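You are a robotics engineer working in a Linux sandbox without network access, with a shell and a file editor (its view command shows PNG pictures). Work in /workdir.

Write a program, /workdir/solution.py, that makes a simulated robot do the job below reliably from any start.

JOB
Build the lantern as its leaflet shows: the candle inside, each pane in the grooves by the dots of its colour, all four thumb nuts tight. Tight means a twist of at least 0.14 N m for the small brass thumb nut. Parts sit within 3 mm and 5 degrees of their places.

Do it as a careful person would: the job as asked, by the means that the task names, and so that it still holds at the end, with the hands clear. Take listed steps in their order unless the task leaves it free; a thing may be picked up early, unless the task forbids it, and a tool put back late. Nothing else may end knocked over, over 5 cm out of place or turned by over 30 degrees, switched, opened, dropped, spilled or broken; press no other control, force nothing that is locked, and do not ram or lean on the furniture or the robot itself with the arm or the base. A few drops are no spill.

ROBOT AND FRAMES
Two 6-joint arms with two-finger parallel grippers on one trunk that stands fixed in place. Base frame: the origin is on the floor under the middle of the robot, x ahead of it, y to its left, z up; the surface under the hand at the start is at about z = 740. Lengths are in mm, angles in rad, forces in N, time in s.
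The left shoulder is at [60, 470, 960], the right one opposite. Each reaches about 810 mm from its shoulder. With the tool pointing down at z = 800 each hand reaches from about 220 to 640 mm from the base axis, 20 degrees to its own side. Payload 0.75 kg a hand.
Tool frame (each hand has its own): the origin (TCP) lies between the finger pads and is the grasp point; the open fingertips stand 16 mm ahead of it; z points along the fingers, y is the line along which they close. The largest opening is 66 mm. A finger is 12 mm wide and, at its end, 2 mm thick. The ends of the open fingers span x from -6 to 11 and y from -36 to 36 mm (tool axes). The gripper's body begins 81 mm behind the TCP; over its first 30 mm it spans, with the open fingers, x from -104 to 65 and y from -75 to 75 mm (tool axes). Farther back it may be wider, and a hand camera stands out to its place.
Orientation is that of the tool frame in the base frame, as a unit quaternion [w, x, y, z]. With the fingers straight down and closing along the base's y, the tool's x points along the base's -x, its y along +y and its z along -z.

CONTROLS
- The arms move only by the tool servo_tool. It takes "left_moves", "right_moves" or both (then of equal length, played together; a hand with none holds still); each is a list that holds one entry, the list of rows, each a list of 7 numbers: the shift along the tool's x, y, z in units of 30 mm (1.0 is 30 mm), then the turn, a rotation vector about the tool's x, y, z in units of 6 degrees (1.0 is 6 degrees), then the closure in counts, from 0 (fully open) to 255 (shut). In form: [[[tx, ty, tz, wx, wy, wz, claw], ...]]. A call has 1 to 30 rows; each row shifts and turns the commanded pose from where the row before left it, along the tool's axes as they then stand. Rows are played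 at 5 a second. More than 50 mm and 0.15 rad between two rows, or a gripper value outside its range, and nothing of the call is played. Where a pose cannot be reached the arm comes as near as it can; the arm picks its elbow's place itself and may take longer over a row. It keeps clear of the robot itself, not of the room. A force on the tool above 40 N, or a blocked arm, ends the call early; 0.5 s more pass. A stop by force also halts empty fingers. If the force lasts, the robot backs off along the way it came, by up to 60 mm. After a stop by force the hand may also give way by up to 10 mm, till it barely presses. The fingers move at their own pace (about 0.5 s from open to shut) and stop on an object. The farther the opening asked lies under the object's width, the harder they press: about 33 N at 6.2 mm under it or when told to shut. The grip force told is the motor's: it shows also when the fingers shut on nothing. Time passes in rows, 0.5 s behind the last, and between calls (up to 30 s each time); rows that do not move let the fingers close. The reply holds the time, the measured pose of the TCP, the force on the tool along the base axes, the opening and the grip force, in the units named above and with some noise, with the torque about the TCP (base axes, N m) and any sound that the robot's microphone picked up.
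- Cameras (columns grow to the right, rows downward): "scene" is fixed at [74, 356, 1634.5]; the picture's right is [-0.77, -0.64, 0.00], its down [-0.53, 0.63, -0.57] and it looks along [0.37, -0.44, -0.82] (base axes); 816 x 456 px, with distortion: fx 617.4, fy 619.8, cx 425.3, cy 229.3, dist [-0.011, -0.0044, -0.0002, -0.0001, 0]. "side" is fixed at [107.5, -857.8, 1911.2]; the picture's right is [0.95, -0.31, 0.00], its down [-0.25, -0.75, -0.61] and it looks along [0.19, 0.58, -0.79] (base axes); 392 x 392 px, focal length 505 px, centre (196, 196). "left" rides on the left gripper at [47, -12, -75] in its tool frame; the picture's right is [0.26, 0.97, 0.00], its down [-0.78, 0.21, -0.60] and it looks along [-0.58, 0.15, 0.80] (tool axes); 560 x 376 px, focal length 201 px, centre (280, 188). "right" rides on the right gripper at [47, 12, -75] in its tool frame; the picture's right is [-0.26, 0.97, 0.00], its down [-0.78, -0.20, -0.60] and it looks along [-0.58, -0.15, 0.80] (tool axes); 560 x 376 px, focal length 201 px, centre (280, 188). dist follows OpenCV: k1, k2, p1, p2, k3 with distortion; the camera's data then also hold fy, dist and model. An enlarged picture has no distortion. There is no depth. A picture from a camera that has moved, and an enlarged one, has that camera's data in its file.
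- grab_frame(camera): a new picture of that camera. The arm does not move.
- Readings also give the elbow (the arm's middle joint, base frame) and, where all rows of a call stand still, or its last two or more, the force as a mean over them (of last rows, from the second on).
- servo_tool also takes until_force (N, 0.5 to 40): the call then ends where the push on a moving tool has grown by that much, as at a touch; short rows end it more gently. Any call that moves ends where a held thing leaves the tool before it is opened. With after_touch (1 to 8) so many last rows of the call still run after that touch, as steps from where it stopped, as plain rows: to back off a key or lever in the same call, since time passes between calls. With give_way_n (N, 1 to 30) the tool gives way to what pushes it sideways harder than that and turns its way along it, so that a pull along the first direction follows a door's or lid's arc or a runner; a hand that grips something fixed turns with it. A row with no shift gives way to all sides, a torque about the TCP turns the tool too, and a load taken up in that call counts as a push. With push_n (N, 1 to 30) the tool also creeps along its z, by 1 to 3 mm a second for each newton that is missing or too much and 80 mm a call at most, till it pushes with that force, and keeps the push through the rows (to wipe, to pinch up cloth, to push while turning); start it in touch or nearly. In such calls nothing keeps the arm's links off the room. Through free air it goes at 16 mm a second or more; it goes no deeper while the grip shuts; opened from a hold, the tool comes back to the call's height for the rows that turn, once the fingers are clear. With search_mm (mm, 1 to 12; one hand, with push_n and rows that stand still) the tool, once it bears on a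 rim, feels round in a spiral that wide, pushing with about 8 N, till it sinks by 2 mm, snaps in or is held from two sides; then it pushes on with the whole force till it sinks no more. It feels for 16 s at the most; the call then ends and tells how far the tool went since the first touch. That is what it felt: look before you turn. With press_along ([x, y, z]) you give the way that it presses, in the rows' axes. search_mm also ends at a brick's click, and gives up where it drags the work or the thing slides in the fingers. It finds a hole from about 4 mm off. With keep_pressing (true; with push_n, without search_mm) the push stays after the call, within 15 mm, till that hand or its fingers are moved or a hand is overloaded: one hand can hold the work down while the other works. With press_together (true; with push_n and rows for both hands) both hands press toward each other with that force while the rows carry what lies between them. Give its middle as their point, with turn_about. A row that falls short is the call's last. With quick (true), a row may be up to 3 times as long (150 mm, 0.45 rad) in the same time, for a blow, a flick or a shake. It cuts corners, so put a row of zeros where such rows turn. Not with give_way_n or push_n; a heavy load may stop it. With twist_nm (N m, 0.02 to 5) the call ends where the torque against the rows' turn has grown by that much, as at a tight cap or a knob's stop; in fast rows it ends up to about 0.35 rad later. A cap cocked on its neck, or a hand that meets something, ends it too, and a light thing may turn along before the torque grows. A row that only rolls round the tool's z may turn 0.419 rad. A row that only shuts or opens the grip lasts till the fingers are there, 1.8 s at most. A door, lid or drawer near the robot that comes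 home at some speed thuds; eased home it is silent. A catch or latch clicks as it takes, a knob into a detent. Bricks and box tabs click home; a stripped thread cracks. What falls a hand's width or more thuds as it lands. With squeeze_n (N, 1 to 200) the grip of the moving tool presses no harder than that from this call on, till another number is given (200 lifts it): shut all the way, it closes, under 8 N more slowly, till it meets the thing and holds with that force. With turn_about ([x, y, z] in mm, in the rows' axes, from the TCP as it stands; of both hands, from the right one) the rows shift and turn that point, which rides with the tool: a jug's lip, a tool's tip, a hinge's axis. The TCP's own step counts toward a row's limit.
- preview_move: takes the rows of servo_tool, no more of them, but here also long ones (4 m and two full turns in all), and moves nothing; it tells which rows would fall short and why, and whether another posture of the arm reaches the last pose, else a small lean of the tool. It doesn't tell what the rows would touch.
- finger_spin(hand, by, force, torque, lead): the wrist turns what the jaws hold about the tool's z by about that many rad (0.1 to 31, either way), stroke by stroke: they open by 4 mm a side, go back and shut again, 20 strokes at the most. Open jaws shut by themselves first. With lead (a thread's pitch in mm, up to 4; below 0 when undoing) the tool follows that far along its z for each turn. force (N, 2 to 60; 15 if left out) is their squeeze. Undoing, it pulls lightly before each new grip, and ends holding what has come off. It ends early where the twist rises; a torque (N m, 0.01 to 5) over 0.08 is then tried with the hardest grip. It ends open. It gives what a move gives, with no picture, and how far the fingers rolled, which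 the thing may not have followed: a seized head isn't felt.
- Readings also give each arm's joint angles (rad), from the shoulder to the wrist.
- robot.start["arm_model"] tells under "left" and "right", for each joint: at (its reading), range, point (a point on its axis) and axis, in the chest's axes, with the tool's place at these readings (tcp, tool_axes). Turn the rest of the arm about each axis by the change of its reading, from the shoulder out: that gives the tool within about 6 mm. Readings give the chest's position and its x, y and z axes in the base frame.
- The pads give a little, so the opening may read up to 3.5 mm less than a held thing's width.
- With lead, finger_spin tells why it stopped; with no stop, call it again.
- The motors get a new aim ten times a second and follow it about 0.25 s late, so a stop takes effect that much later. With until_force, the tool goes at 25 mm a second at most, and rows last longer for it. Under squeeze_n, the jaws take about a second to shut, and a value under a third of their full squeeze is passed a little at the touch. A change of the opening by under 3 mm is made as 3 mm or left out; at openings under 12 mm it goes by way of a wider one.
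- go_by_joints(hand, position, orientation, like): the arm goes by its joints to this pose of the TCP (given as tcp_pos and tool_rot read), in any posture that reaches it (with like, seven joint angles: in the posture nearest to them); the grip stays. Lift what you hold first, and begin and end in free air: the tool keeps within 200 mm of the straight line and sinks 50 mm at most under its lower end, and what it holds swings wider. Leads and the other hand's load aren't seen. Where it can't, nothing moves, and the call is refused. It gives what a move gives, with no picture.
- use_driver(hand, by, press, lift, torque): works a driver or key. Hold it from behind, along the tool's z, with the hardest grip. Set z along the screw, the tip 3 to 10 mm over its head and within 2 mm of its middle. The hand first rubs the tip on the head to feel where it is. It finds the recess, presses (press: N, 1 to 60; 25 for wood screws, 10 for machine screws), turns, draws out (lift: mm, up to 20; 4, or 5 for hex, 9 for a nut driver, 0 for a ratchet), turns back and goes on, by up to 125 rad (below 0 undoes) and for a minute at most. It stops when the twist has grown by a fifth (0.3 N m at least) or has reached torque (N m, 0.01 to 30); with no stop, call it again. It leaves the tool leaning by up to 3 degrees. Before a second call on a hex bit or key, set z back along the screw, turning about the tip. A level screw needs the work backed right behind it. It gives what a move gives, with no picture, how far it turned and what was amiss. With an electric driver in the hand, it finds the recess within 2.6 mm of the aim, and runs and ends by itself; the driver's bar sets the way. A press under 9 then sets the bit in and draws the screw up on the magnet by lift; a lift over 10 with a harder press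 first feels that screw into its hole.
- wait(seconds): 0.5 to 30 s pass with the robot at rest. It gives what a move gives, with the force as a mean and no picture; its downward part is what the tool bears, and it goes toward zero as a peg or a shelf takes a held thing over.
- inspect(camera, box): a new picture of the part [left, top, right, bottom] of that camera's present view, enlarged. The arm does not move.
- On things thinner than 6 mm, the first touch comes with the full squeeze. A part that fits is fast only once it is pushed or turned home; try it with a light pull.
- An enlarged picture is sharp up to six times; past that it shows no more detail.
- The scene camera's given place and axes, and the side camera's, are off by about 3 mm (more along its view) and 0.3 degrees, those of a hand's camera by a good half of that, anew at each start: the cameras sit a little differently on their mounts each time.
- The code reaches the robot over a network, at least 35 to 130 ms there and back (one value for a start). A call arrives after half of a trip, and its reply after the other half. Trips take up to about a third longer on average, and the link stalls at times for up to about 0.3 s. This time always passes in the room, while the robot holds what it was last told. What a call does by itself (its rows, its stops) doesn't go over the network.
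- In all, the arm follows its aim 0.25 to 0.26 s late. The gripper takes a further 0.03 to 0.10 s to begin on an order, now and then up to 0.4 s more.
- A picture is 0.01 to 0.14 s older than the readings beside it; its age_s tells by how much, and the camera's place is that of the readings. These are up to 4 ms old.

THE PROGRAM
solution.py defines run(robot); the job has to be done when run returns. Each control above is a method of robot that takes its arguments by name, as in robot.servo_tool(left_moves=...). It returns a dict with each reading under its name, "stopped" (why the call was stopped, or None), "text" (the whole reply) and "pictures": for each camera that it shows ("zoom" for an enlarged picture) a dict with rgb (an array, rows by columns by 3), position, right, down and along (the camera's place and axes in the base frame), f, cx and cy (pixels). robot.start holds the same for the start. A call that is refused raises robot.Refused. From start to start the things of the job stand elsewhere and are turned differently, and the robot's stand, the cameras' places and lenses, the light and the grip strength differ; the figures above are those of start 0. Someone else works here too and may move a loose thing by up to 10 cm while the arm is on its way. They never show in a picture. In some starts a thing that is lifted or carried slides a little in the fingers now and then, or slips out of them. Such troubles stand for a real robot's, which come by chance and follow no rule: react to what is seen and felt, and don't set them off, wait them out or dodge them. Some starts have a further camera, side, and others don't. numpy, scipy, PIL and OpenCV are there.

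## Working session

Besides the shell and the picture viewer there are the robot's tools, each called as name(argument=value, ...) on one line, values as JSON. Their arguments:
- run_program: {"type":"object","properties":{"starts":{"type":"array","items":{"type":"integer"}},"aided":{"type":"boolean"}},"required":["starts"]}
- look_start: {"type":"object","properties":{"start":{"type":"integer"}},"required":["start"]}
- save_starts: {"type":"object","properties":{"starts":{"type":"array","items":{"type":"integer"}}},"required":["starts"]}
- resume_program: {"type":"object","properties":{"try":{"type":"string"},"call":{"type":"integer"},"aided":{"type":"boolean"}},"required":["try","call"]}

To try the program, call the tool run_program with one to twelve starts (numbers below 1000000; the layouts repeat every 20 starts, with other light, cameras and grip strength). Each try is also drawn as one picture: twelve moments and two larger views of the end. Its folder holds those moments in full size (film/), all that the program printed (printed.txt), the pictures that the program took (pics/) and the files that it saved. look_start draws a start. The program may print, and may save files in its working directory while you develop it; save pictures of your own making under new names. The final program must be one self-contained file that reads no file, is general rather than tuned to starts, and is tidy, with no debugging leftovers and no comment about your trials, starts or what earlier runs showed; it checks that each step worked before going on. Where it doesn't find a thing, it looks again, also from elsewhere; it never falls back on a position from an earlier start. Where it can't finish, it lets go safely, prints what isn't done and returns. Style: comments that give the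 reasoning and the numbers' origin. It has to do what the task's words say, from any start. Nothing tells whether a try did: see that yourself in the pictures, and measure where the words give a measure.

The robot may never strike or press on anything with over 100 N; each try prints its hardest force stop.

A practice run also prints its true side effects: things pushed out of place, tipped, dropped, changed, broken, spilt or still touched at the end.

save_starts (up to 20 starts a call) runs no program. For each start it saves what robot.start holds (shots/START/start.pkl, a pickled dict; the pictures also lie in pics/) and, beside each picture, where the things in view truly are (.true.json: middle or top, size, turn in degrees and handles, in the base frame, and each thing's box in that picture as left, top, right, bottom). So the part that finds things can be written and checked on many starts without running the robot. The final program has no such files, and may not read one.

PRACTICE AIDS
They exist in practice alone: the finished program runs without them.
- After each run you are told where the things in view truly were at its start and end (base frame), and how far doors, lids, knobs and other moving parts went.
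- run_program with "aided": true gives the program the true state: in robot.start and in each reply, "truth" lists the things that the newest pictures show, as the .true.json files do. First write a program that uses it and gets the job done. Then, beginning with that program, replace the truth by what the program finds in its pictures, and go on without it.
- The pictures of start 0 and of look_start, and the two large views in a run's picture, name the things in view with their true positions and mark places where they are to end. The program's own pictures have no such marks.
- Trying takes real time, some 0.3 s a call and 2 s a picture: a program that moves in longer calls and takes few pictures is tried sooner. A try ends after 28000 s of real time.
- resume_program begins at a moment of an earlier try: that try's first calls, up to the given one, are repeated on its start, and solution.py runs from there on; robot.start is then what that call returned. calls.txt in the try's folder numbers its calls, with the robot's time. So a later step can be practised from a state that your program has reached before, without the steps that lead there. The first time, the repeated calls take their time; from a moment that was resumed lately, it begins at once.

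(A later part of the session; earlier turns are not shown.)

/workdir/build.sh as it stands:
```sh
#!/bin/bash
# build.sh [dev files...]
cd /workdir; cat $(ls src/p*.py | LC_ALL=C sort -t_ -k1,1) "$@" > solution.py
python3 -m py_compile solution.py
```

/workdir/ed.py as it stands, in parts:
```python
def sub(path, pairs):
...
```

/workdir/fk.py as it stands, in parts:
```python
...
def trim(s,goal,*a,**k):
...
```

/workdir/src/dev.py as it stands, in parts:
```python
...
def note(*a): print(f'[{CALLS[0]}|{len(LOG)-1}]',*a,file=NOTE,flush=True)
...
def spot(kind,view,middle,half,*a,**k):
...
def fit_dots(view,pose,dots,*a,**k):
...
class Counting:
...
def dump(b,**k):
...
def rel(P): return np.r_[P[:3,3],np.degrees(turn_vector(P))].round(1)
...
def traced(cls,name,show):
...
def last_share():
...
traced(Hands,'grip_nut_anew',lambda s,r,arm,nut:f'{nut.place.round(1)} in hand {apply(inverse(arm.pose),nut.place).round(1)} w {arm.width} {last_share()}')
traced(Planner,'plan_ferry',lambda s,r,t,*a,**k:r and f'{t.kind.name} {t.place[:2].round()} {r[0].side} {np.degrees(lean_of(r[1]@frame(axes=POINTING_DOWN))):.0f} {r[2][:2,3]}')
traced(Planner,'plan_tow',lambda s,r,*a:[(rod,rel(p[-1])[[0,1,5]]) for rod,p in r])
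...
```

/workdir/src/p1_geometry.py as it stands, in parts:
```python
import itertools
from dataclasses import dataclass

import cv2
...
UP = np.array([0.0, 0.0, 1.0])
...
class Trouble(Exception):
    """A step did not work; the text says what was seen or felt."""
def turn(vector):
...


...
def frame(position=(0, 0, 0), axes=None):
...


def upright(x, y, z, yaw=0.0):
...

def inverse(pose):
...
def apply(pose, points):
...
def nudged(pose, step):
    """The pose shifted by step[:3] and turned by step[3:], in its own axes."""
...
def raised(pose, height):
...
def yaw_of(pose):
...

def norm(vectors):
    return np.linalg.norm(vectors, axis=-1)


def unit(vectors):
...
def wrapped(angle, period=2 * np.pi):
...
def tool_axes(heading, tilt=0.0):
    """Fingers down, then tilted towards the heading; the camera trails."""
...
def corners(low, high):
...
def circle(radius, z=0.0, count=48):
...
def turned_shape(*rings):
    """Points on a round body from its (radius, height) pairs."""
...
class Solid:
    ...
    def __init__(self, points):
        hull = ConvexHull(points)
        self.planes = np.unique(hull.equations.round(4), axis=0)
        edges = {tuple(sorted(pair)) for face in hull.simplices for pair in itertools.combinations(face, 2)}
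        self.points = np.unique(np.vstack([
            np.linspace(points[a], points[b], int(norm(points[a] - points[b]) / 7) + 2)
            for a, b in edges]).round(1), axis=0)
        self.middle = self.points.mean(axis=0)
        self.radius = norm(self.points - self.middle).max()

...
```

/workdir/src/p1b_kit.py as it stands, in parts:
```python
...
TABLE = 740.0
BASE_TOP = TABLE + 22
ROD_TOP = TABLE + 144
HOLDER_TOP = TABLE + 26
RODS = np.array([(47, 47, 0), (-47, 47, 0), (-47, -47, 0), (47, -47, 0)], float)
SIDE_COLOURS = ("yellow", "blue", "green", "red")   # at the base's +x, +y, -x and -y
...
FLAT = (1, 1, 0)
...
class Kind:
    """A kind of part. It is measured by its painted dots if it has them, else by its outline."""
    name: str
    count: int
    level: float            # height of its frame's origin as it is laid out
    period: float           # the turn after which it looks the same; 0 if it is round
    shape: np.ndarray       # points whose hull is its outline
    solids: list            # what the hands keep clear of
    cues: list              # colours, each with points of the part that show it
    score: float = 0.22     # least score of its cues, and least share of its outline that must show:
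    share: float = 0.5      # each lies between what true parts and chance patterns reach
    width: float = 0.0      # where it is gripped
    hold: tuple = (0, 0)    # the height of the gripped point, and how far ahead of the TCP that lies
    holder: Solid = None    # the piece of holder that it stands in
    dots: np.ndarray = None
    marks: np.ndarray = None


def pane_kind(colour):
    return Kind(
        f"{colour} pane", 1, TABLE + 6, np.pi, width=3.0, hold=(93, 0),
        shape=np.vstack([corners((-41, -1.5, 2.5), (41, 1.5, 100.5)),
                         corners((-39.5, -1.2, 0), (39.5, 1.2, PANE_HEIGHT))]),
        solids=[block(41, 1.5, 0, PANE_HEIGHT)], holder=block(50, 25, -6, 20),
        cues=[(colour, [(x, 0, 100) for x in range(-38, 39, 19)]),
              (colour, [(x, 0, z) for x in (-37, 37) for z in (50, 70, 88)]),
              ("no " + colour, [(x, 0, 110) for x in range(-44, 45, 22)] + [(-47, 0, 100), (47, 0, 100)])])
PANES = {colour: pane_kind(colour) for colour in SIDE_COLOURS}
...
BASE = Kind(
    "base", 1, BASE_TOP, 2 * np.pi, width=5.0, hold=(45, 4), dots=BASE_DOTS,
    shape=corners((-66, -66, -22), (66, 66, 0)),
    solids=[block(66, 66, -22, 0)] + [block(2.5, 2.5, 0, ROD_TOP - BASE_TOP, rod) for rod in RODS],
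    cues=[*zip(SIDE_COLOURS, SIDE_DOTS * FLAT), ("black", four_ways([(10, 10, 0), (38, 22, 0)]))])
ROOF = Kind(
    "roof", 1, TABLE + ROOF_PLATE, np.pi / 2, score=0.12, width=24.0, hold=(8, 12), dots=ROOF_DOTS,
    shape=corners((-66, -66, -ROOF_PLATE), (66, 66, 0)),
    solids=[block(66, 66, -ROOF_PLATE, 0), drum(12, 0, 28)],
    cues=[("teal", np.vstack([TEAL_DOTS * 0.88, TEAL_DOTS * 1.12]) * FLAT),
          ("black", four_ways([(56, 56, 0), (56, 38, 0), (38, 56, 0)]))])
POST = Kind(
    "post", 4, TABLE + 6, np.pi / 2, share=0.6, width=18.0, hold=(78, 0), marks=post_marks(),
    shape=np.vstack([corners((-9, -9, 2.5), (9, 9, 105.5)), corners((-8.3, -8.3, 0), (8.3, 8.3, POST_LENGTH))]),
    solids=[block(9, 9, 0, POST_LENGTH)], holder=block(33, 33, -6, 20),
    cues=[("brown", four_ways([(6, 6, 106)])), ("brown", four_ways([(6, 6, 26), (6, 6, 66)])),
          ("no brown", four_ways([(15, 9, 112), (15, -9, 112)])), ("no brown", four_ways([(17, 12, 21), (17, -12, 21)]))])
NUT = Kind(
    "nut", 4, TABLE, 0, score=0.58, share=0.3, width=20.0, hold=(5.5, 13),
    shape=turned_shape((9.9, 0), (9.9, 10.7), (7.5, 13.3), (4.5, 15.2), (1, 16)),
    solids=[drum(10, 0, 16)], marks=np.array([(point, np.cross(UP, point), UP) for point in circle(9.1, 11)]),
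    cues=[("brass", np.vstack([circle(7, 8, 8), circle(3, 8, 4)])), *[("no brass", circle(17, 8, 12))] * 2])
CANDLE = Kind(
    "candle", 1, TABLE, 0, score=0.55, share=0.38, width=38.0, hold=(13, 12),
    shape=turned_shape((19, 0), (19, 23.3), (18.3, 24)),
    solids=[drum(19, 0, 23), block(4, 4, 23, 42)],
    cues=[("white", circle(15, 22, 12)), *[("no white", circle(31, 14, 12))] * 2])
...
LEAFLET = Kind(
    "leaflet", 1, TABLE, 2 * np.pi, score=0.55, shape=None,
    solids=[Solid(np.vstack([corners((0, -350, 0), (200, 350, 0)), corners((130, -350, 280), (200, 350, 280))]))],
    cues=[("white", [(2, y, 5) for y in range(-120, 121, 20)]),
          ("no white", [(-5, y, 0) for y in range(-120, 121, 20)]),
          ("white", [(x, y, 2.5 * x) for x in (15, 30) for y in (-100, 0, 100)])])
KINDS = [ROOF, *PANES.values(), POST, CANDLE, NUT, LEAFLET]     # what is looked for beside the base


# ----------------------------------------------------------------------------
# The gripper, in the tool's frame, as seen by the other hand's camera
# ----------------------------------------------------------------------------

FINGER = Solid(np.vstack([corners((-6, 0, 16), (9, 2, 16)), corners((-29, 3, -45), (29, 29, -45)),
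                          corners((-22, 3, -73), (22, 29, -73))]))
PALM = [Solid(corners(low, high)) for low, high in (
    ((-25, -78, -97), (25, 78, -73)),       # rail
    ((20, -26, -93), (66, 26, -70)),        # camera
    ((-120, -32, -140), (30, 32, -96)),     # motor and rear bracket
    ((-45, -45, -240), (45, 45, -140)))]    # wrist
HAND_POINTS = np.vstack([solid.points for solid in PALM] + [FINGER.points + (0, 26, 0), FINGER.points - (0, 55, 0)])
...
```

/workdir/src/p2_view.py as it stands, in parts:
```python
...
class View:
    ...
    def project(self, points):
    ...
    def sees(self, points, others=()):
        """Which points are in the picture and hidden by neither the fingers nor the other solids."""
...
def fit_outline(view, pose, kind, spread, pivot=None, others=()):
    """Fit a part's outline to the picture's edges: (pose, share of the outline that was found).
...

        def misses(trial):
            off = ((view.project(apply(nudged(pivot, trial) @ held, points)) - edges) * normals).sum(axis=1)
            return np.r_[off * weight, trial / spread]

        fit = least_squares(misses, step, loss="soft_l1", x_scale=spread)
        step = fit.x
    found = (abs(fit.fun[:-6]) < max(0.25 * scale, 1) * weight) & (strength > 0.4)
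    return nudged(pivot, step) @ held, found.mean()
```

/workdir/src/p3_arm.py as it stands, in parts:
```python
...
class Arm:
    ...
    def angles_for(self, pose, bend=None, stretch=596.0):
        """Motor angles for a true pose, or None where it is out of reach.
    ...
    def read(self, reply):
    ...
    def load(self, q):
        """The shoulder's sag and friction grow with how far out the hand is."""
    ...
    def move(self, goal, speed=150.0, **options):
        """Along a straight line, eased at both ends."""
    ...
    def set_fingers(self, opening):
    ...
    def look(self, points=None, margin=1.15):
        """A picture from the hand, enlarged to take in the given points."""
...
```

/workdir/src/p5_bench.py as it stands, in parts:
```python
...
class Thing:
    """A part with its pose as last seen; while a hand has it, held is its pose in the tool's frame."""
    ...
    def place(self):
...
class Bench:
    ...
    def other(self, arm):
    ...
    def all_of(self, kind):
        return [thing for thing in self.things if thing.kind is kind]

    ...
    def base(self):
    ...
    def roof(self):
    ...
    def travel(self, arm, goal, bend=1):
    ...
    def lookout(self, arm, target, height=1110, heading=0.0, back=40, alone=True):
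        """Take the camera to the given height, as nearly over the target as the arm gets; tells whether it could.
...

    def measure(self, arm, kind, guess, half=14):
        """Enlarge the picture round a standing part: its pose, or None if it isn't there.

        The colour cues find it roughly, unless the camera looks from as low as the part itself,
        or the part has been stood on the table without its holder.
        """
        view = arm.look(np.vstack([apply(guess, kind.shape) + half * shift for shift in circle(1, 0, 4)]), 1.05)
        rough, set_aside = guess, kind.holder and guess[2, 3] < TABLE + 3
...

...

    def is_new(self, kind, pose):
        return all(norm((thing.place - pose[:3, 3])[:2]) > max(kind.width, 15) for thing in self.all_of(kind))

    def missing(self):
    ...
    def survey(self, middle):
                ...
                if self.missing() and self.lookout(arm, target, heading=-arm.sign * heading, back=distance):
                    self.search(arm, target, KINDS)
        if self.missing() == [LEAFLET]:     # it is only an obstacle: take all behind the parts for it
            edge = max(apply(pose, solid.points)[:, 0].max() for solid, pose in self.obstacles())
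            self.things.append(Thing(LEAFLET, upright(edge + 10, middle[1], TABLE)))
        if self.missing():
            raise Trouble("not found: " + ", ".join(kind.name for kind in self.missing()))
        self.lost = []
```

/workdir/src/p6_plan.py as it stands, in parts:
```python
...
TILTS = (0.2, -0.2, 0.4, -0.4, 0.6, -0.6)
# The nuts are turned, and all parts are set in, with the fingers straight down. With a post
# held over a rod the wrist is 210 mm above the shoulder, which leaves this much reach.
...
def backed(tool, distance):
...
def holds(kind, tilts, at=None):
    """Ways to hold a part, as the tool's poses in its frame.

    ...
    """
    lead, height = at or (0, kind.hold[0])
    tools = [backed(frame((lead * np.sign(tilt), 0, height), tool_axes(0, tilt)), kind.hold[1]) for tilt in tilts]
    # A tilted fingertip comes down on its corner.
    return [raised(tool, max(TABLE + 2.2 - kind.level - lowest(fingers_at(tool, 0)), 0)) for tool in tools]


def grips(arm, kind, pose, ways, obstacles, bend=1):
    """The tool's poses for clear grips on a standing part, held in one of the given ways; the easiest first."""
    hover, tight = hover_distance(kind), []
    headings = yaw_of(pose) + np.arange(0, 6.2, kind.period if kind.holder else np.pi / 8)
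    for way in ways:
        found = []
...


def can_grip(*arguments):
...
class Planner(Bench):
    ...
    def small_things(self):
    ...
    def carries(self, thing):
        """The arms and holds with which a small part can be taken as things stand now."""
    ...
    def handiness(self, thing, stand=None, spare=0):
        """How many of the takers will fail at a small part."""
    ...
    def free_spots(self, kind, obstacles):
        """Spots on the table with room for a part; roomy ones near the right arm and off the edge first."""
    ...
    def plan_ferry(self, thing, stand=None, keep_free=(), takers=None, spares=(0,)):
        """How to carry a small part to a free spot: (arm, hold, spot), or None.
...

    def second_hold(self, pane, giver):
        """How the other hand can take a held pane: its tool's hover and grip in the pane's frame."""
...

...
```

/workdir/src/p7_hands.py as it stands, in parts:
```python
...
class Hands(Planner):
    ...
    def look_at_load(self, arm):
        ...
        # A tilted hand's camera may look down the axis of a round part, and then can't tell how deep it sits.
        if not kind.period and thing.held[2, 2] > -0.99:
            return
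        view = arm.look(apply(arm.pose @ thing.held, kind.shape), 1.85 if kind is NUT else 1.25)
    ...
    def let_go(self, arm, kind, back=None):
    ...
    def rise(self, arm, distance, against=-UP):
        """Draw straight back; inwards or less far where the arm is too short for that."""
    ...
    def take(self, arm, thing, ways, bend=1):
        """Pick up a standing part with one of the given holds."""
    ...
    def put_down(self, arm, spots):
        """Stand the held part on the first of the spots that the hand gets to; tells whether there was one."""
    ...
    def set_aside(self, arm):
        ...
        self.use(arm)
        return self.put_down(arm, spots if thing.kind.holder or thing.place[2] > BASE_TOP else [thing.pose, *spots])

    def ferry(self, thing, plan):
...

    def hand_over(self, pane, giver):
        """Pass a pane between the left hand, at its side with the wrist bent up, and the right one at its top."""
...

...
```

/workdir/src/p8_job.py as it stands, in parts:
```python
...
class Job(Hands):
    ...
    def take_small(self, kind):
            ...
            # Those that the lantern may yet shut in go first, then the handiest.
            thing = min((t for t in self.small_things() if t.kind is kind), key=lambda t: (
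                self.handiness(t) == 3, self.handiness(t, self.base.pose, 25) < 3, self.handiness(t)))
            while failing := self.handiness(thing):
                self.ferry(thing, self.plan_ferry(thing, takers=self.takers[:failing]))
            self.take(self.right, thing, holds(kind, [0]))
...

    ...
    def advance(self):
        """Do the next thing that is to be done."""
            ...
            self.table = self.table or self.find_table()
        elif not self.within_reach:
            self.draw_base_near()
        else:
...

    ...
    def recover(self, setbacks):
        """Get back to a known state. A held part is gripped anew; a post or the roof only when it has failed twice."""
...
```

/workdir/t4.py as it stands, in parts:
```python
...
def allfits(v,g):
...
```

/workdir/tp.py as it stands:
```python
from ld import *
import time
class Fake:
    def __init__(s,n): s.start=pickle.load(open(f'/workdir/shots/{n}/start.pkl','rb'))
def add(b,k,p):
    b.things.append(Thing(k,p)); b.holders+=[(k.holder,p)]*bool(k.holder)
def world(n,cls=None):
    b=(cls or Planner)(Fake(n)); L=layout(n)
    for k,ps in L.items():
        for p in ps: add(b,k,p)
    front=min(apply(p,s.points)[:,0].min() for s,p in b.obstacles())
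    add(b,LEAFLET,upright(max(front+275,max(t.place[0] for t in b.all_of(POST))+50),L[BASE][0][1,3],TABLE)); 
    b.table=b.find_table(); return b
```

View /workdir/v/a.png

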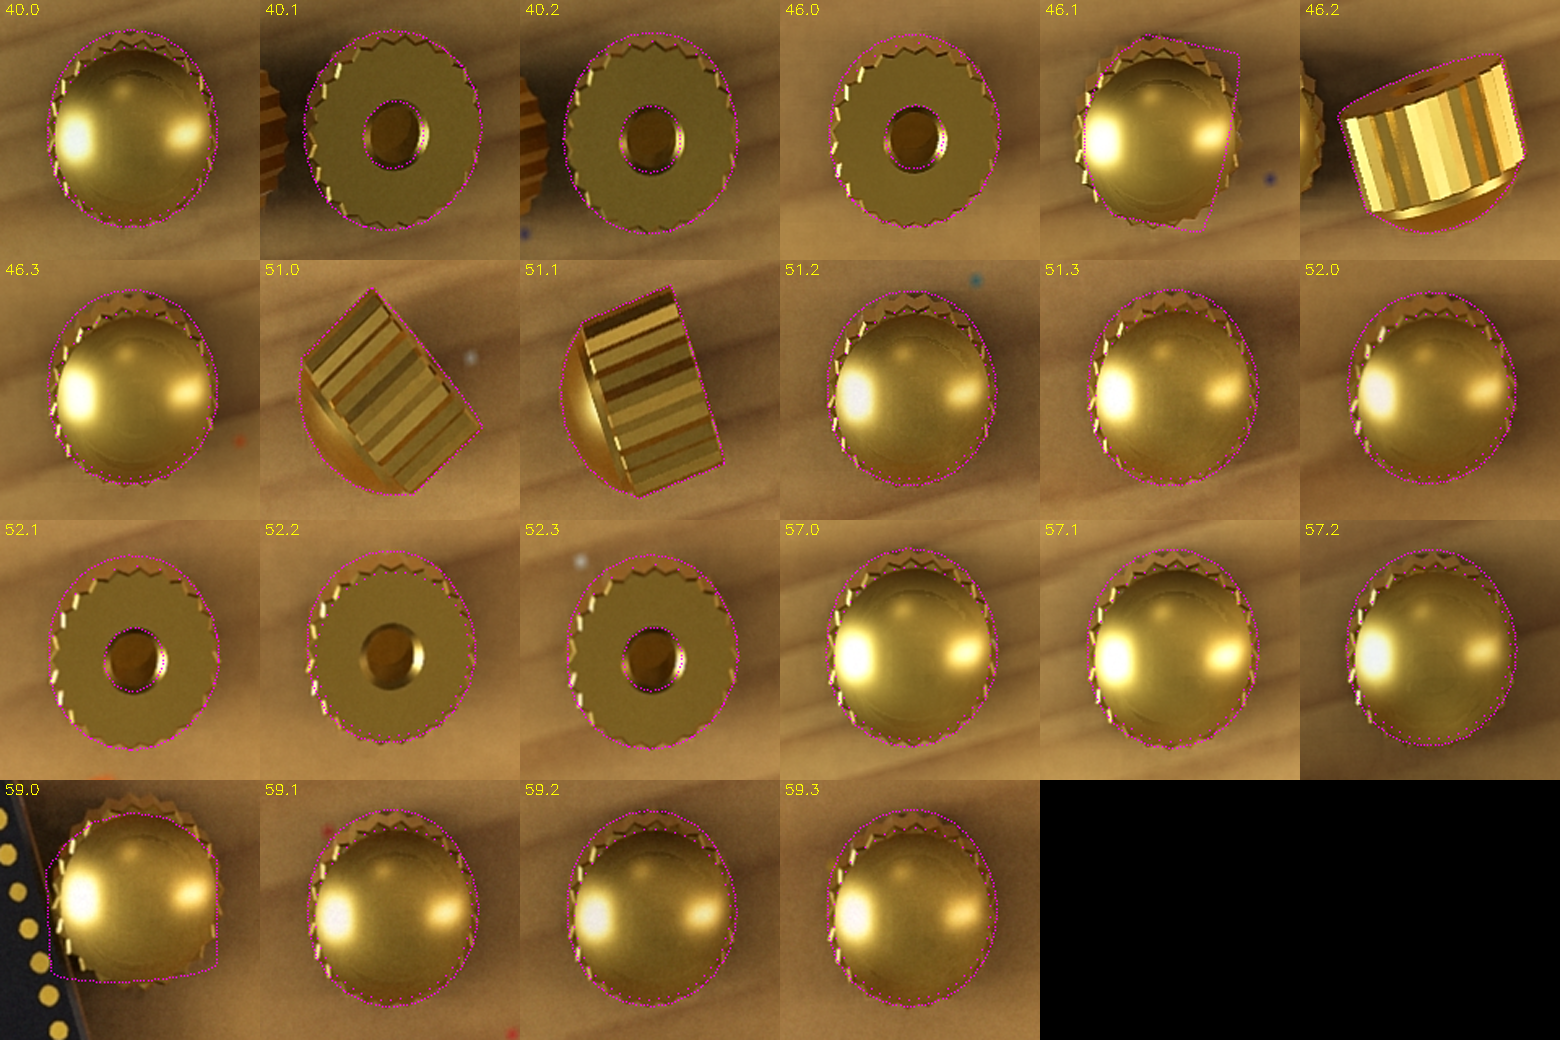

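```bash
cd /workdir && cp t4.py t10.py && cat > t11.py <<'E'
from t10 import *
def hole(v,P):
    def shade(r):
        px=v.project(apply(P,np.vstack([circle(x,16,16) for x in r]))); 
        return ndimage.map_coordinates(v.rgb[...,1].astype(float),px.T[::-1],order=1)
    c,r=shade((0.7,1.4,2.1)),shade((5,6,7))
    return np.median(c)/np.percentile(r,15), np.percentile(r,85)/np.percentile(r,15)
if __name__=='__main__':
  R=[]
  for r in sys.argv[2:]:
    D=load(r[5:]); seen=set()
    for i,l in enumerate(D['log']):
        v=l['v']
        if l['tag']=='drop':
            ray=v.camera[:3,:3]@np.linalg.solve(v.lens,[*(v.size/2),1]); c=v.camera[:3,3]+ray*(TABLE+8-v.camera[2,3])/ray[2]
            g=spot(NUT,v,c*FLAT+UP*TABLE,14)[0][1]
        elif r[5:8]!='042' and l.get('fits') and l['fits'][0][0]=='nut' and tuple(l['fits'][0][2][:3])==(3,3,.3): g=l['fits'][0][1]
        else: continue
        f=allfits(v,g); d=v.camera[:3,3]-g[:3,3]
        R.append((r[5:],i,norm(d),np.degrees(np.arccos(unit(d)[2])),*[x[1] for x in f],*hole(v,f[2][0]),*hole(v,f[0][0])))
  pickle.dump(R,open(sys.argv[1],'wb'))
E
(timeout 570 python t11.py o_a.pkl runs/042_* runs/041_start{36,48,51,52,55} > o1.txt 2>&1 &); timeout 570 python t11.py o_b.pkl runs/036_start6[0-6] > o2.txt 2>&1; cat o1.txt o2.txt; ls o_*.pkl
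```

```text
o_40.pkl
o_44.pkl
o_a.pkl
o_b.pkl
```

```bash
cd /workdir && cat > t4.py <<'E'
import pickle,numpy as np
np.set_printoptions(precision=2,suppress=True,linewidth=200)
R=pickle.load(open('o_a.pkl','rb'))+pickle.load(open('o_b.pkl','rb'))
for r in R:
    if r[0][:3]=='042': print(r[0],np.array(r[2:]))
U=[r for r in R if r[0][:3]!='042']; A=np.array([r[2:] for r in U]); print(len(U))
for nm,m in (('hover',A[:,0]<200),('confirm',(A[:,0]>200)&(A[:,0]<340)),('search',A[:,0]>340)):
    a=A[m]; print(nm,m.sum(),'N',np.percentile(a[:,2],[0,5,50]),'S',np.percentile(a[:,5],[50,95,100]),'S-N',np.percentile(a[:,5]-a[:,2],[50,95,100]),'D-N',np.percentile(a[:,4]-a[:,2],[50,95,100]),'B-N',np.percentile(a[:,3]-a[:,2],[50,95,100]),'hole',np.percentile(a[:,7],[0,2,5,50]),'flat',np.percentile(a[:,8],[0,2,5,50]))
for r in U:
    if r[7]>r[4]+.12 or r[9]<.85 or r[5]>r[4]: print(r[:2],np.array(r[2:]))
E
python t4.py
```

```text
042_start40 [263.66   7.16   0.51   0.28   0.34   0.42   0.42   1.24   2.62   1.23   2.72]
042_start40 [266.66   8.21   0.45   0.21   0.54   0.39   0.32   0.63   1.05   0.6    1.05]
042_start40 [265.11   7.39   0.48   0.24   0.53   0.4    0.38   0.59   1.04   0.6    1.07]
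042_start46 [264.11   9.76   0.54   0.19   0.55   0.39   0.38   0.56   1.05   0.55   1.05]
042_start46 [262.73  10.12   0.42   0.25   0.38   0.54   0.41   1.46   2.87   1.32   2.83]
042_start46 [263.32   9.5    0.37   0.17   0.37   0.76   0.67   2.87   1.97   2.73   2.13]
042_start46 [263.6   10.28   0.5    0.24   0.42   0.45   0.45   1.39   2.53   1.32   2.78]
042_start51 [264.56   9.82   0.32   0.27   0.4    0.82   0.53   1.33   1.68   1.33   1.43]
042_start51 [262.42   8.5    0.38   0.2    0.4    0.83   0.45   1.47   1.86   1.54   1.62]
042_start51 [262.85   9.25   0.5    0.26   0.41   0.49   0.43   1.32   2.5    1.24   2.54]
042_start51 [264.74   9.19   0.5    0.25   0.43   0.44   0.44   1.27   2.24   1.16   2.38]
042_start52 [264.18  10.84   0.51   0.23   0.36   0.42   0.41   1.31   2.18   1.24   2.56]
042_start52 [263.5   10.24   0.51   0.22   0.57   0.43   0.36   0.6    1.04   0.56   1.04]
042_start52 [263.24  10.09   0.56   0.16   0.53   0.34   0.33   0.61   1.03   0.58   1.02]
042_start52 [265.34  10.29   0.5    0.16   0.56   0.39   0.36   0.57   1.04   0.51   1.05]
042_start57 [262.02   7.93   0.54   0.25   0.42   0.42   0.4    1.3    2.67   1.2    2.6 ]
042_start57 [262.34   7.45   0.47   0.21   0.43   0.43   0.39   1.22   2.6    1.2    2.49]
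042_start57 [264.37   7.82   0.5    0.26   0.45   0.46   0.44   1.25   2.37   1.14   2.32]
042_start59 [261.94   7.68   0.44   0.24   0.32   0.49   0.42   1.36   2.33   1.28   2.72]
042_start59 [262.27   8.25   0.51   0.25   0.25   0.44   0.43   1.37   2.9    1.25   2.72]
042_start59 [261.53   8.54   0.48   0.23   0.39   0.47   0.44   1.26   2.66   1.22   2.66]
042_start59 [261.87   8.71   0.53   0.22   0.47   0.42   0.41   1.24   2.21   1.19   2.35]
272
hover 166 N [0.35 0.54 0.66] S [0.53 0.64 0.68] S-N [-0.12  0.07  0.18] D-N [-0.14 -0.01  0.15] B-N [-0.4  -0.25  0.27] hole [0.81 0.86 0.93 1.13] flat [1.21 1.37 1.65 2.38]
confirm 53 N [0.31 0.37 0.45] S [0.43 0.48 0.53] S-N [-0.02  0.1   0.15] D-N [-0.04  0.04  0.06] B-N [-0.23 -0.12  0.26] hole [1.14 1.15 1.17 1.3 ] flat [1.56 1.78 1.82 2.39]
search 53 N [0.3  0.36 0.46] S [0.42 0.48 0.54] S-N [-0.05  0.08  0.13] D-N [0.   0.08 0.1 ] B-N [-0.24 -0.13  0.16] hole [1.13 1.14 1.15 1.26] flat [1.43 1.57 1.68 2.36]
('041_start48', 92) [380.    14.64   0.3    0.46   0.34   0.43   0.41   1.56   2.53   2.05   2.06]
('041_start48', 93) [297.74   9.26   0.31   0.58   0.3    0.46   0.37   1.48   2.79   1.57   2.64]
('041_start48', 94) [131.03  30.21   0.71   0.31   0.71   0.5    0.48   0.84   2.18   1.05   1.64]
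('041_start48', 316) [136.45  21.42   0.36   0.62   0.5    0.51   0.44   2.48   2.59   2.16   2.46]
('041_start48', 321) [136.01  20.15   0.35   0.62   0.49   0.53   0.43   2.45   2.7    1.97   2.51]
('041_start48', 326) [136.98  21.63   0.38   0.63   0.49   0.54   0.47   2.5    2.81   2.14   2.56]
('041_start48', 331) [136.11  20.2    0.41   0.63   0.44   0.5    0.49   2.45   2.7    1.98   2.48]
('041_start48', 336) [136.34  21.5    0.39   0.59   0.49   0.48   0.47   2.64   2.8    2.07   2.57]
('041_start48', 341) [139.    22.05   0.36   0.57   0.48   0.54   0.46   2.58   2.61   2.19   2.41]
('041_start48', 342) [136.18  20.25   0.39   0.64   0.47   0.51   0.46   2.29   2.62   1.93   2.42]
('041_start48', 347) [137.1   21.38   0.36   0.6    0.47   0.51   0.47   2.53   2.74   2.06   2.53]
('036_start61', 229) [133.34  23.31   0.68   0.25   0.51   0.55   0.53   0.84   2.31   1.09   2.59]
('036_start65', 212) [120.25  20.67   0.61   0.23   0.5    0.48   0.45   0.81   2.22   1.07   2.4 ]
```

```bash
cd /workdir && cat ed.py && cat > t4.py <<'E'
from ed import sub
sub('p1_geometry.py',[("from dataclasses import dataclass\n","from dataclasses import dataclass, replace\n"),
("""        self.middle = self.points.mean(axis=0)
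""","""        self.middle, self.top = self.points.mean(axis=0), self.points[:, 2].max()
""")])
sub('p1b_kit.py',[("HOLDER_TOP = TABLE + 26\n",""),
("""    marks: np.ndarray = None

""","""    marks: np.ndarray = None
    fallen: int = 0         # by how many quarter turns it lies over

    def __eq__(self, other):
        \"\"\"A nut counts as a nut however it lies.\"\"\"
        return isinstance(other, Kind) and self.name == other.name

    def __hash__(self):
        return hash(self.name)

"""),
("""KINDS = [ROOF, *PANES.values(), POST, CANDLE, NUT, LEAFLET]     # what is looked for beside the base
""","""KINDS = [ROOF, *PANES.values(), POST, CANDLE, NUT, LEAFLET]     # what is looked for beside the base
# Other kits have a larger thumb nut that looks alike.
LARGE_NUT = replace(NUT, name="large nut", shape=NUT.shape * 1.22, marks=None)


def fallen_nut(quarters, **changes):
    \"\"\"A nut that has tipped towards +x. Either way the middle of its knurl is then about 10 mm up.\"\"\"
    pose = frame(UP * 10.2, turn((0, quarters * np.pi / 2, 0))) @ frame(-UP * NUT.hold[0])
    return replace(NUT, fallen=quarters, shape=apply(pose, NUT.shape), hold=(10.2, 11), **changes)


NUT_ON_SIDE = fallen_nut(1, period=2 * np.pi, marks=None)
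NUT_ON_DOME = fallen_nut(2, marks=np.array([(point, np.cross(UP, point), UP) for point in circle(3.6, 16)]))
""")])
sub('p2_view.py',[("""    return nudged(pivot, step) @ held, found.mean()
""","""    return nudged(pivot, step) @ held, found.mean()


def identify_nut(view, guess, others):
    \"\"\"Which nut a picture from above shows, and how it lies: (kind, pose, share of its outline).\"\"\"
    pose, share = fit_outline(view, guess, NUT, (3, 3, 0.3, 0, 0, 0), others=others)
    large = fit_outline(view, guess, LARGE_NUT, (3, 3, 0.3, 0, 0, 0), others=others)
    on_side = max((fit_outline(view, guess @ upright(0, 0, 0, k * np.pi / 3), NUT_ON_SIDE, (3, 3, 0.3, 0, 0, 0.35),
                               others=others) for k in range(6)), key=lambda fit: fit[1])
    # Being free to turn, that outline fits even a standing nut better by up to 0.15.
    if on_side[1] > max(share, large[1]) + 0.22:
        return NUT_ON_SIDE, *on_side
    if large[1] > share:
        return LARGE_NUT, *large
    # On its dome a nut has much the same outline, but its hole shows, 0.6 times as bright as the face round it.
    hole, face = (ndimage.map_coordinates(view.rgb[..., 1], view.project(apply(
        pose, turned_shape(*((radius, 16) for radius in radii)))).T[::-1], order=1) for radii in ((1, 2), (5, 6, 7)))
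    return NUT_ON_DOME if np.median(hole) < 0.8 * np.percentile(face, 15) else NUT, pose, share
""")])
sub('p5_bench.py',[("if thing.kind is kind]","if thing.kind == kind]"),
(("    def measure(self, arm, kind, guess, half=14):","        view = arm.look(np.vstack"),'''    def measure(self, arm, thing, new=False):
        """Enlarge the picture round a standing part and note its pose; tells whether it is there.

        The colour cues find it roughly, unless the camera looks from as low as the part itself,
        or the part has been stood on the table without its holder.
        """
        kind, guess, half = thing.kind, thing.pose, 14
        view = arm.look(np.vstack'''),
])
E
grep -n "measure(\|HOLDER_TOP\|lean_of" src/p*.py *.py | grep -v "^solution\|^t4" | cut -c1-170
```

```text
def sub(path, pairs):
    path='/workdir/src/'+path; s=open(path).read()
    for a,b in pairs:
        if isinstance(a,tuple):
            i=s.index(a[0]); j=s.index(a[1],i) if a[1] else len(s); s=s[:i]+b+s[j:]
        else:
            assert a in s,(path,a); s=s.replace(a,b)
    open(path,'w').write(s)
src/p1_geometry.py:68:def lean_of(pose):
src/p1b_kit.py:8:HOLDER_TOP = TABLE + 26
src/p5_bench.py:162:    def measure(self, arm, kind, guess, half=14):
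src/p5_bench.py:196:        pose = self.measure(arm, thing.kind, before)
src/p5_bench.py:208:            pose = self.measure(arm, thing.kind, thing.pose)
src/p5_bench.py:230:                    pose = self.measure(arm, kind, guess)
t7.py:12:                gv,gr=b.plan_hand_over(p); P=gv@p.held; s+=f'HO {P[:3,3].round()} {np.degrees(yaw_of(P)):.0f} {lean_of(P):.1f} '
```

```bash
cd /workdir && python - <<'E'
s=open('t4.py').read()
s=s[:s.index("sub('p5_bench.py'")]
exec(s)
sub('p1_geometry.py',[(("def lean_of","def norm"),"")])
sub('p5_bench.py',[("if thing.kind is kind]","if thing.kind == kind]"),
(("    def measure(self, arm, kind, guess, half=14):","    def is_new("),'''    def measure(self, arm, kind, guess, new=False):
        """Enlarge the picture round a standing part: the part as it shows there, or None.

        The colour cues find it roughly, unless the camera looks from as low as the part itself,
        or the part has been stood on the table without its holder. A new nut may lie any way up.
        """
        view = arm.look(np.vstack([apply(guess, kind.shape) + shift for shift in circle(14, 0, 4)]), 1.05)
        rough, set_aside = guess, kind.holder and guess[2, 3] < TABLE + 3
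        if view.camera[2, 3] > apply(guess, kind.shape)[:, 2].max() + 30 and not set_aside:
            yaws = yaw_of(guess) + np.arange(-2, 3) * 0.05 if kind.period > 2 else None
            score, rough = spot(kind, view, guess[:3, 3], 14, yaws)[0]
            if score < kind.score:
                return None
        if kind.dots is not None:
            pose, count = fit_dots(view, rough, kind.dots)
            return Thing(kind, upright(*pose[:2, 3], guess[2, 3], yaw_of(pose))) if count >= 15 else None
        others = [(solid, pose) for solid, pose in self.obstacles()
                  if solid not in kind.solids or norm(pose[:2, 3] - rough[:2, 3]) > 25]
        if kind.holder and not set_aside:
            others.append((kind.holder, rough))
        if new and kind == NUT:
            kind, pose, share = identify_nut(view, rough, others)
        else:
            # A post's cues tell little of its turn, and its place only within about 10 mm.
            turns, spread = ((0, 0.52, -0.52), (6, 6, 0.3, 0, 0, 0.18)) if kind is POST else \\
                ((0,), (3, 3, 0.3, 0, 0, 0.05 * bool(kind.period)))
            pose, share = max((fit_outline(view, rough @ upright(0, 0, 0, yaw), kind, spread, others=others)
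                               for yaw in turns), key=lambda fit: fit[1])
        if share > kind.share and kind is not LARGE_NUT:
            return Thing(kind, upright(*pose[:2, 3], guess[2, 3], yaw_of(pose)))
        return None

    def lose(self, thing, place):
        self.things.remove(thing)
        self.lost.append(place * FLAT + UP * (TABLE + 20))

    def look_again(self, arm, thing):
        """Measure a standing part anew; tells how far it was from where it was thought to be."""
        before, seen = thing.pose, self.measure(arm, thing.kind, thing.pose)
        if not seen:
            self.lose(thing, thing.place)
            raise Trouble(f"the {thing.kind.name} isn't at {thing.place[:2].round()} any more")
        turned = wrapped(yaw_of(seen.pose) - yaw_of(before), thing.kind.period or 1e-9)
        thing.pose = upright(*seen.place, yaw_of(before) + turned)
        return norm(thing.place - before[:3, 3])

    def confirm(self, arm, thing):
        """Look at a new find from closer by; tells whether it is there. Patterns on the floor shift with the viewpoint."""
        for heading in (0.0, -arm.sign * 0.7):
            self.lookout(arm, thing.place + UP * 30, max(1035, thing.place[2] + 200), heading, back=50)
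            seen = self.measure(arm, thing.kind, thing.pose, new=True)
            if seen and norm(seen.place - thing.place) < 9:
                thing.kind, thing.pose = seen.kind, seen.pose
                self.holders += [(thing.kind.holder, thing.pose)] * bool(thing.kind.holder)
                return True
        return False

    def search(self, arm, target, kinds, half=150, ground=TABLE):
        """From where the hand is, add the parts of these kinds that are missing and stand round the target."""
        view = arm.look(target + corners((-half, -half * 1.3, 0), (half, half * 1.3, 0)), 0.8)
        known = len(self.things)
        for kind in kinds:
            if len(self.all_of(kind)) == kind.count:
                continue
            middle = np.r_[target[:2], kind.level + ground - TABLE]
            if kind is LEAFLET:
                score, pose = spot(kind, view, middle, half, np.arange(-0.5, 0.5, 0.03))[0]
                self.things += [Thing(kind, pose)] * (score > kind.score)
                continue
            for score, guess in spot(kind, view, middle, half, count=kind.count + 1):
                if (score > kind.score and len(self.all_of(kind)) < kind.count and self.is_new(kind, guess)
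                        and view.sees(apply(guess, [kind.shape.mean(axis=0)]), self.obstacles())[0]):
                    thing = self.measure(arm, kind, guess, new=True)
                    if thing and self.is_new(kind, thing.pose):
                        self.things.append(thing)
        for thing in sorted(self.things[known:], key=lambda thing: thing.place[1]):
            if thing.kind is not LEAFLET and not self.confirm(arm, thing):
                self.things.remove(thing)

'''),
("""                    self.search(arm, target, KINDS)
        if self.missing() == [LEAFLET]:""","""                    self.search(arm, target, KINDS)
            # A nut that has slipped from the fingers may also lie on the base or the roof.
            for plate in self.all_of(BASE) + self.all_of(ROOF):
                if NUT in self.missing() and self.lookout(self.right, plate.place, heading=heading, back=back):
                    self.search(self.right, plate.place, [NUT], 64, plate.place[2])
        if self.missing() == [LEAFLET]:"""),
])
sub('p6_plan.py',[("""# The nuts are turned, and all""","""# Tilted this far at the table, with the camera or the rear bracket underneath, the gripper is 12 mm clear of it.
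STEEPEST = (0.85, -0.7)
# The nuts are turned, and all"""),
("""    tools = [backed(frame((lead * np.sign(tilt), 0, height), tool_axes(0, tilt)), kind.hold[1]) for tilt in tilts]
""","""    tools = [backed(frame((lead * np.sign(tilt), 0, height), tool_axes(heading, tilt)), kind.hold[1])
             for tilt in tilts for heading in ((0, np.pi) if kind is NUT_ON_SIDE else (0,))]
"""),
("""    headings = yaw_of(pose) + np.arange(0, 6.2, kind.period if kind.holder else np.pi / 8)
""","""    headings = yaw_of(pose) + np.arange(0, 6.2, kind.period if kind.period and kind is not ROOF else np.pi / 8)
    obstacles = [(solid, at) for solid, at in obstacles if at[2, 3] + solid.top > pose[2, 3] + 1]  # not what it stands on
"""),
("""    def second_hold(self""","""    def plan_turn(self, nut):
        \"\"\"How to turn a fallen nut over: (arm, hold, the tool's pose for letting go), or None.

        It is taken with the tool tilted one way and put down with the tool tilted the other. By its
        shape it tips from its dome onto its side past 1.2 rad, and from there onto its foot past 0.6.
        \"\"\"
        obstacles = self.obstacles([nut])
        tilts = (*STEEPEST, 0.7, -0.55) + (0.5, -0.35, 0.3, -0.15) * (nut.kind is NUT_ON_SIDE)
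        for tilt, arm in itertools.product(tilts, (self.right, self.left)):
            way = min(holds(nut.kind, [tilt]), key=lambda way: way[0, 2])      # from the dome's side
            if can_grip(arm, nut.kind, nut.pose, [way], obstacles):
                release = holds(NUT_ON_DOME, [STEEPEST[tilt > 0]])
                for spot in self.free_spots(NUT, obstacles):
                    for tool in grips(arm, NUT, spot, release, obstacles):
                        return arm, way, tool
        return None

    def second_hold(self"""),
])
sub('p7_hands.py',[("""        if not kind.period and thing.held[2, 2] > -0.99:
""","""        # A fallen nut is only put down again, which needs no measure.
        if not kind.period and thing.held[2, 2] > -0.99 or kind.fallen:
"""),
("""        return self.put_down(arm, spots if thing.kind.holder or thing.place[2] > BASE_TOP else [thing.pose, *spots])
""","""        from_table = not thing.kind.holder and thing.place[2] < thing.kind.level + 3
        return self.put_down(arm, [thing.pose] * from_table + spots)
"""),
("""    def hand_over(self""","""    def turn_over(self, nut):
        \"\"\"Give a fallen nut a quarter turn, after carrying it to where there is room for that.\"\"\"
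        before, plan = nut.kind, self.plan_turn(nut)
        if not plan:
            self.ferry(nut, self.plan_ferry(nut, takers=[(arm, STEEPEST) for arm in self.arms]))
        if not (plan := plan or self.plan_turn(nut)):
            raise Trouble("there is no room to turn a fallen nut over")
        arm, way, tool = plan
        self.take(arm, nut, [way])
        self.travel(arm, raised(tool, 20))
        arm.move(raised(tool, 4), 40)
        arm.trim(raised(tool, 1.5), UP * 16, across=3, height=1.2, lean_deg=2, yaw_deg=9)
        nut.pose, nut.held = upright(*apply(arm.pose @ nut.held, UP * before.hold[0])[:2], TABLE), None
        self.let_go(arm, NUT)
        if not self.confirm(arm, nut):
            self.lose(nut, nut.place)
        if nut.kind.fallen >= before.fallen:
            raise Trouble("a fallen nut doesn't lie as it was put down")

    def hand_over(self"""),
])
sub('p8_job.py',[("if t.kind is kind), key","if t.kind == kind), key"),
("""            while failing := self.handiness(thing):
""","""            while thing.kind.fallen:
                self.turn_over(thing)
            while failing := self.handiness(thing):
"""),
("""        elif not self.within_reach:
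""","""        elif strays := [thing for thing in self.small_things() if thing.place[2] > TABLE + 3 and thing.held is None]:
            self.ferry(strays[0], self.plan_ferry(strays[0]))      # off the base or the roof
        elif not self.within_reach:
"""),
])
E
grep -n "is NUT\b\|is not NUT\b\|kind is kind" src/p*.py | cut -c1-170; sed -i 's/{np.degrees(lean_of(r\[1\]@frame(axes=POINTING_DOWN))):.0f}/{np.degrees(np.arccos(-r[1][2,2])):.0f}/' src/dev.py; ./build.sh
```

```text
src/p7_hands.py:97:        view = arm.look(apply(arm.pose @ thing.held, kind.shape), 1.85 if kind is NUT else 1.25)
src/p7_hands.py:114:        for slack in (1,) if kind is NUT else (1, 2.5, 5):
src/p7_hands.py:389:            step = self.shoulder_step(arm, self.height_over(arm, seated) - entry + (6 if thing.kind is NUT else 9.5))
src/p7_hands.py:392:            if thing.kind is NUT:       # turned under that push it slides down the rod's point and takes the thread
src/p7_hands.py:397:            if thing.kind is NUT:
```

```bash
cd /workdir && cat >> src/dev.py <<'E'
traced(Planner,'plan_turn',lambda s,r,n:r and f'{n.kind.fallen} {n.place[:2].round()} {r[0].side} {np.degrees(np.arccos(-r[1][2,2])):.0f} {rel(r[2])}')
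traced(Bench,'confirm',lambda s,r,a,t:f'{t.kind.name} {r} fallen {t.kind.fallen} {t.place.round()} {last_share()}' if t.kind==NUT else t.kind.name)
E
cat > src/e14.py <<'E'
def mess(b):
    n=int(b.base.place[0])
    for k,nut in enumerate(list(b.all_of(NUT))):
        try:
            c=b.carries(nut)
            if not c: continue
            arm,way=c[0]; b.take(arm,nut,[way]); ways=[inverse(nut.held)]
            if k==0:
                plate=(b.roof,b.base)[n%2]; spots=[plate.pose@frame(p+UP*25) for p in circle(40 if plate is b.roof else 22,0,8)]
                tool=next(t for s in spots for t in grips(arm,NUT,s,ways,b.obstacles()))
            else:
                spots=[s for s in b.free_spots(NUT,b.obstacles()) if all(norm((s[:3,3]-p)[:2])>50 for p in b.lost)]
                tool=next(t for s in spots for t in grips(arm,NUT,raised(s,130),ways,b.obstacles()))
                # tipped in the air, so that most land fallen
                tool=nudged(tool,(0,0,0,0,(0.5,-0.5,0.3)[k-1],0)) if arm.angles_for(nudged(tool,(0,0,0,0,(0.5,-0.5,0.3)[k-1],0)),1) is not None else tool
            b.travel(arm,tool); at=(arm.pose@nut.held)[:3,3]
            arm.set_fingers(40); arm.thing=None; b.lose(nut,at); b.rise(arm,30); b.robot.wait(seconds=2); note('DROP',at.round())
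        except Exception as e: note('ERR',repr(e)); b.recover(1)
def run(robot):
    b=Job(Counting(robot))
    try:
        b.advance(); b.advance(); mess(b)
        for _ in range(6):
            try:
                if b.missing() or any(t.place[2]>TABLE+3 for t in b.small_things()): b.advance()
                for nut in b.all_of(NUT):
                    TAG[0]='turn'
                    while nut.kind.fallen: b.turn_over(nut)
                if not b.missing() and not any(t.place[2]>TABLE+3 for t in b.small_things()): break
            except Exception as e: note('ERR',repr(e),' '.join(x.name for x in traceback.extract_tb(e.__traceback__))); b.recover(1)
        for nut in b.all_of(NUT): b.lookout(b.right,nut.place,1000); TAG[0]='end'; b.right.look(nut.place+corners((-20,-20,0),(20,20,20)))
    finally: dump(b)
E
./build.sh src/dev.py src/e14.py; cat > t4.py <<'E'
from tp import *
for n in range(0,20,2):
    b=world(n,Job); out=[]; t0=time.time()
    for nut in b.all_of(NUT):
        for kind,yaw in ((NUT_ON_DOME,0),(NUT_ON_SIDE,n+len(out))):
            nut.kind=kind; nut.pose=upright(*nut.place,yaw); p=b.plan_turn(nut)
            out.append(p and f'{p[0].side[0]}{np.degrees(np.arccos(-p[1][2,2])):.0f}' or '--')
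        nut.kind=NUT
    print(n,out,f'{time.time()-t0:.0f}s',flush=True)
E
timeout 400 python t4.py
```

```text
0 ['r49', 'r32', 'r40', 'r40', 'r49', '--', 'r49', '--'] 0s
2 ['r40', '--', 'r49', '--', '--', '--', 'r49', 'r40'] 0s
4 ['r49', 'r17', 'r49', 'r40', 'r49', '--', '--', '--'] 0s
6 ['r49', 'r40', 'r49', 'r29', '--', '--', 'r49', 'r40'] 0s
8 ['r49', 'r20', 'r49', '--', 'r49', 'r29', 'r40', '--'] 0s
10 ['r49', 'r17', 'r49', '--', 'r49', 'r40', 'r49', 'r49'] 0s
12 ['r49', '--', 'r49', 'r49', 'r49', 'r40', 'r49', 'r32'] 0s
14 ['r49', 'l40', 'r49', 'r49', 'r49', '--', 'r49', 'r29'] 0s
16 ['r49', 'r17', 'r49', 'r49', '--', '--', 'r49', '--'] 0s
18 ['r49', 'r40', 'r40', 'r29', '--', 'r20', 'r49', 'r40'] 0s
```

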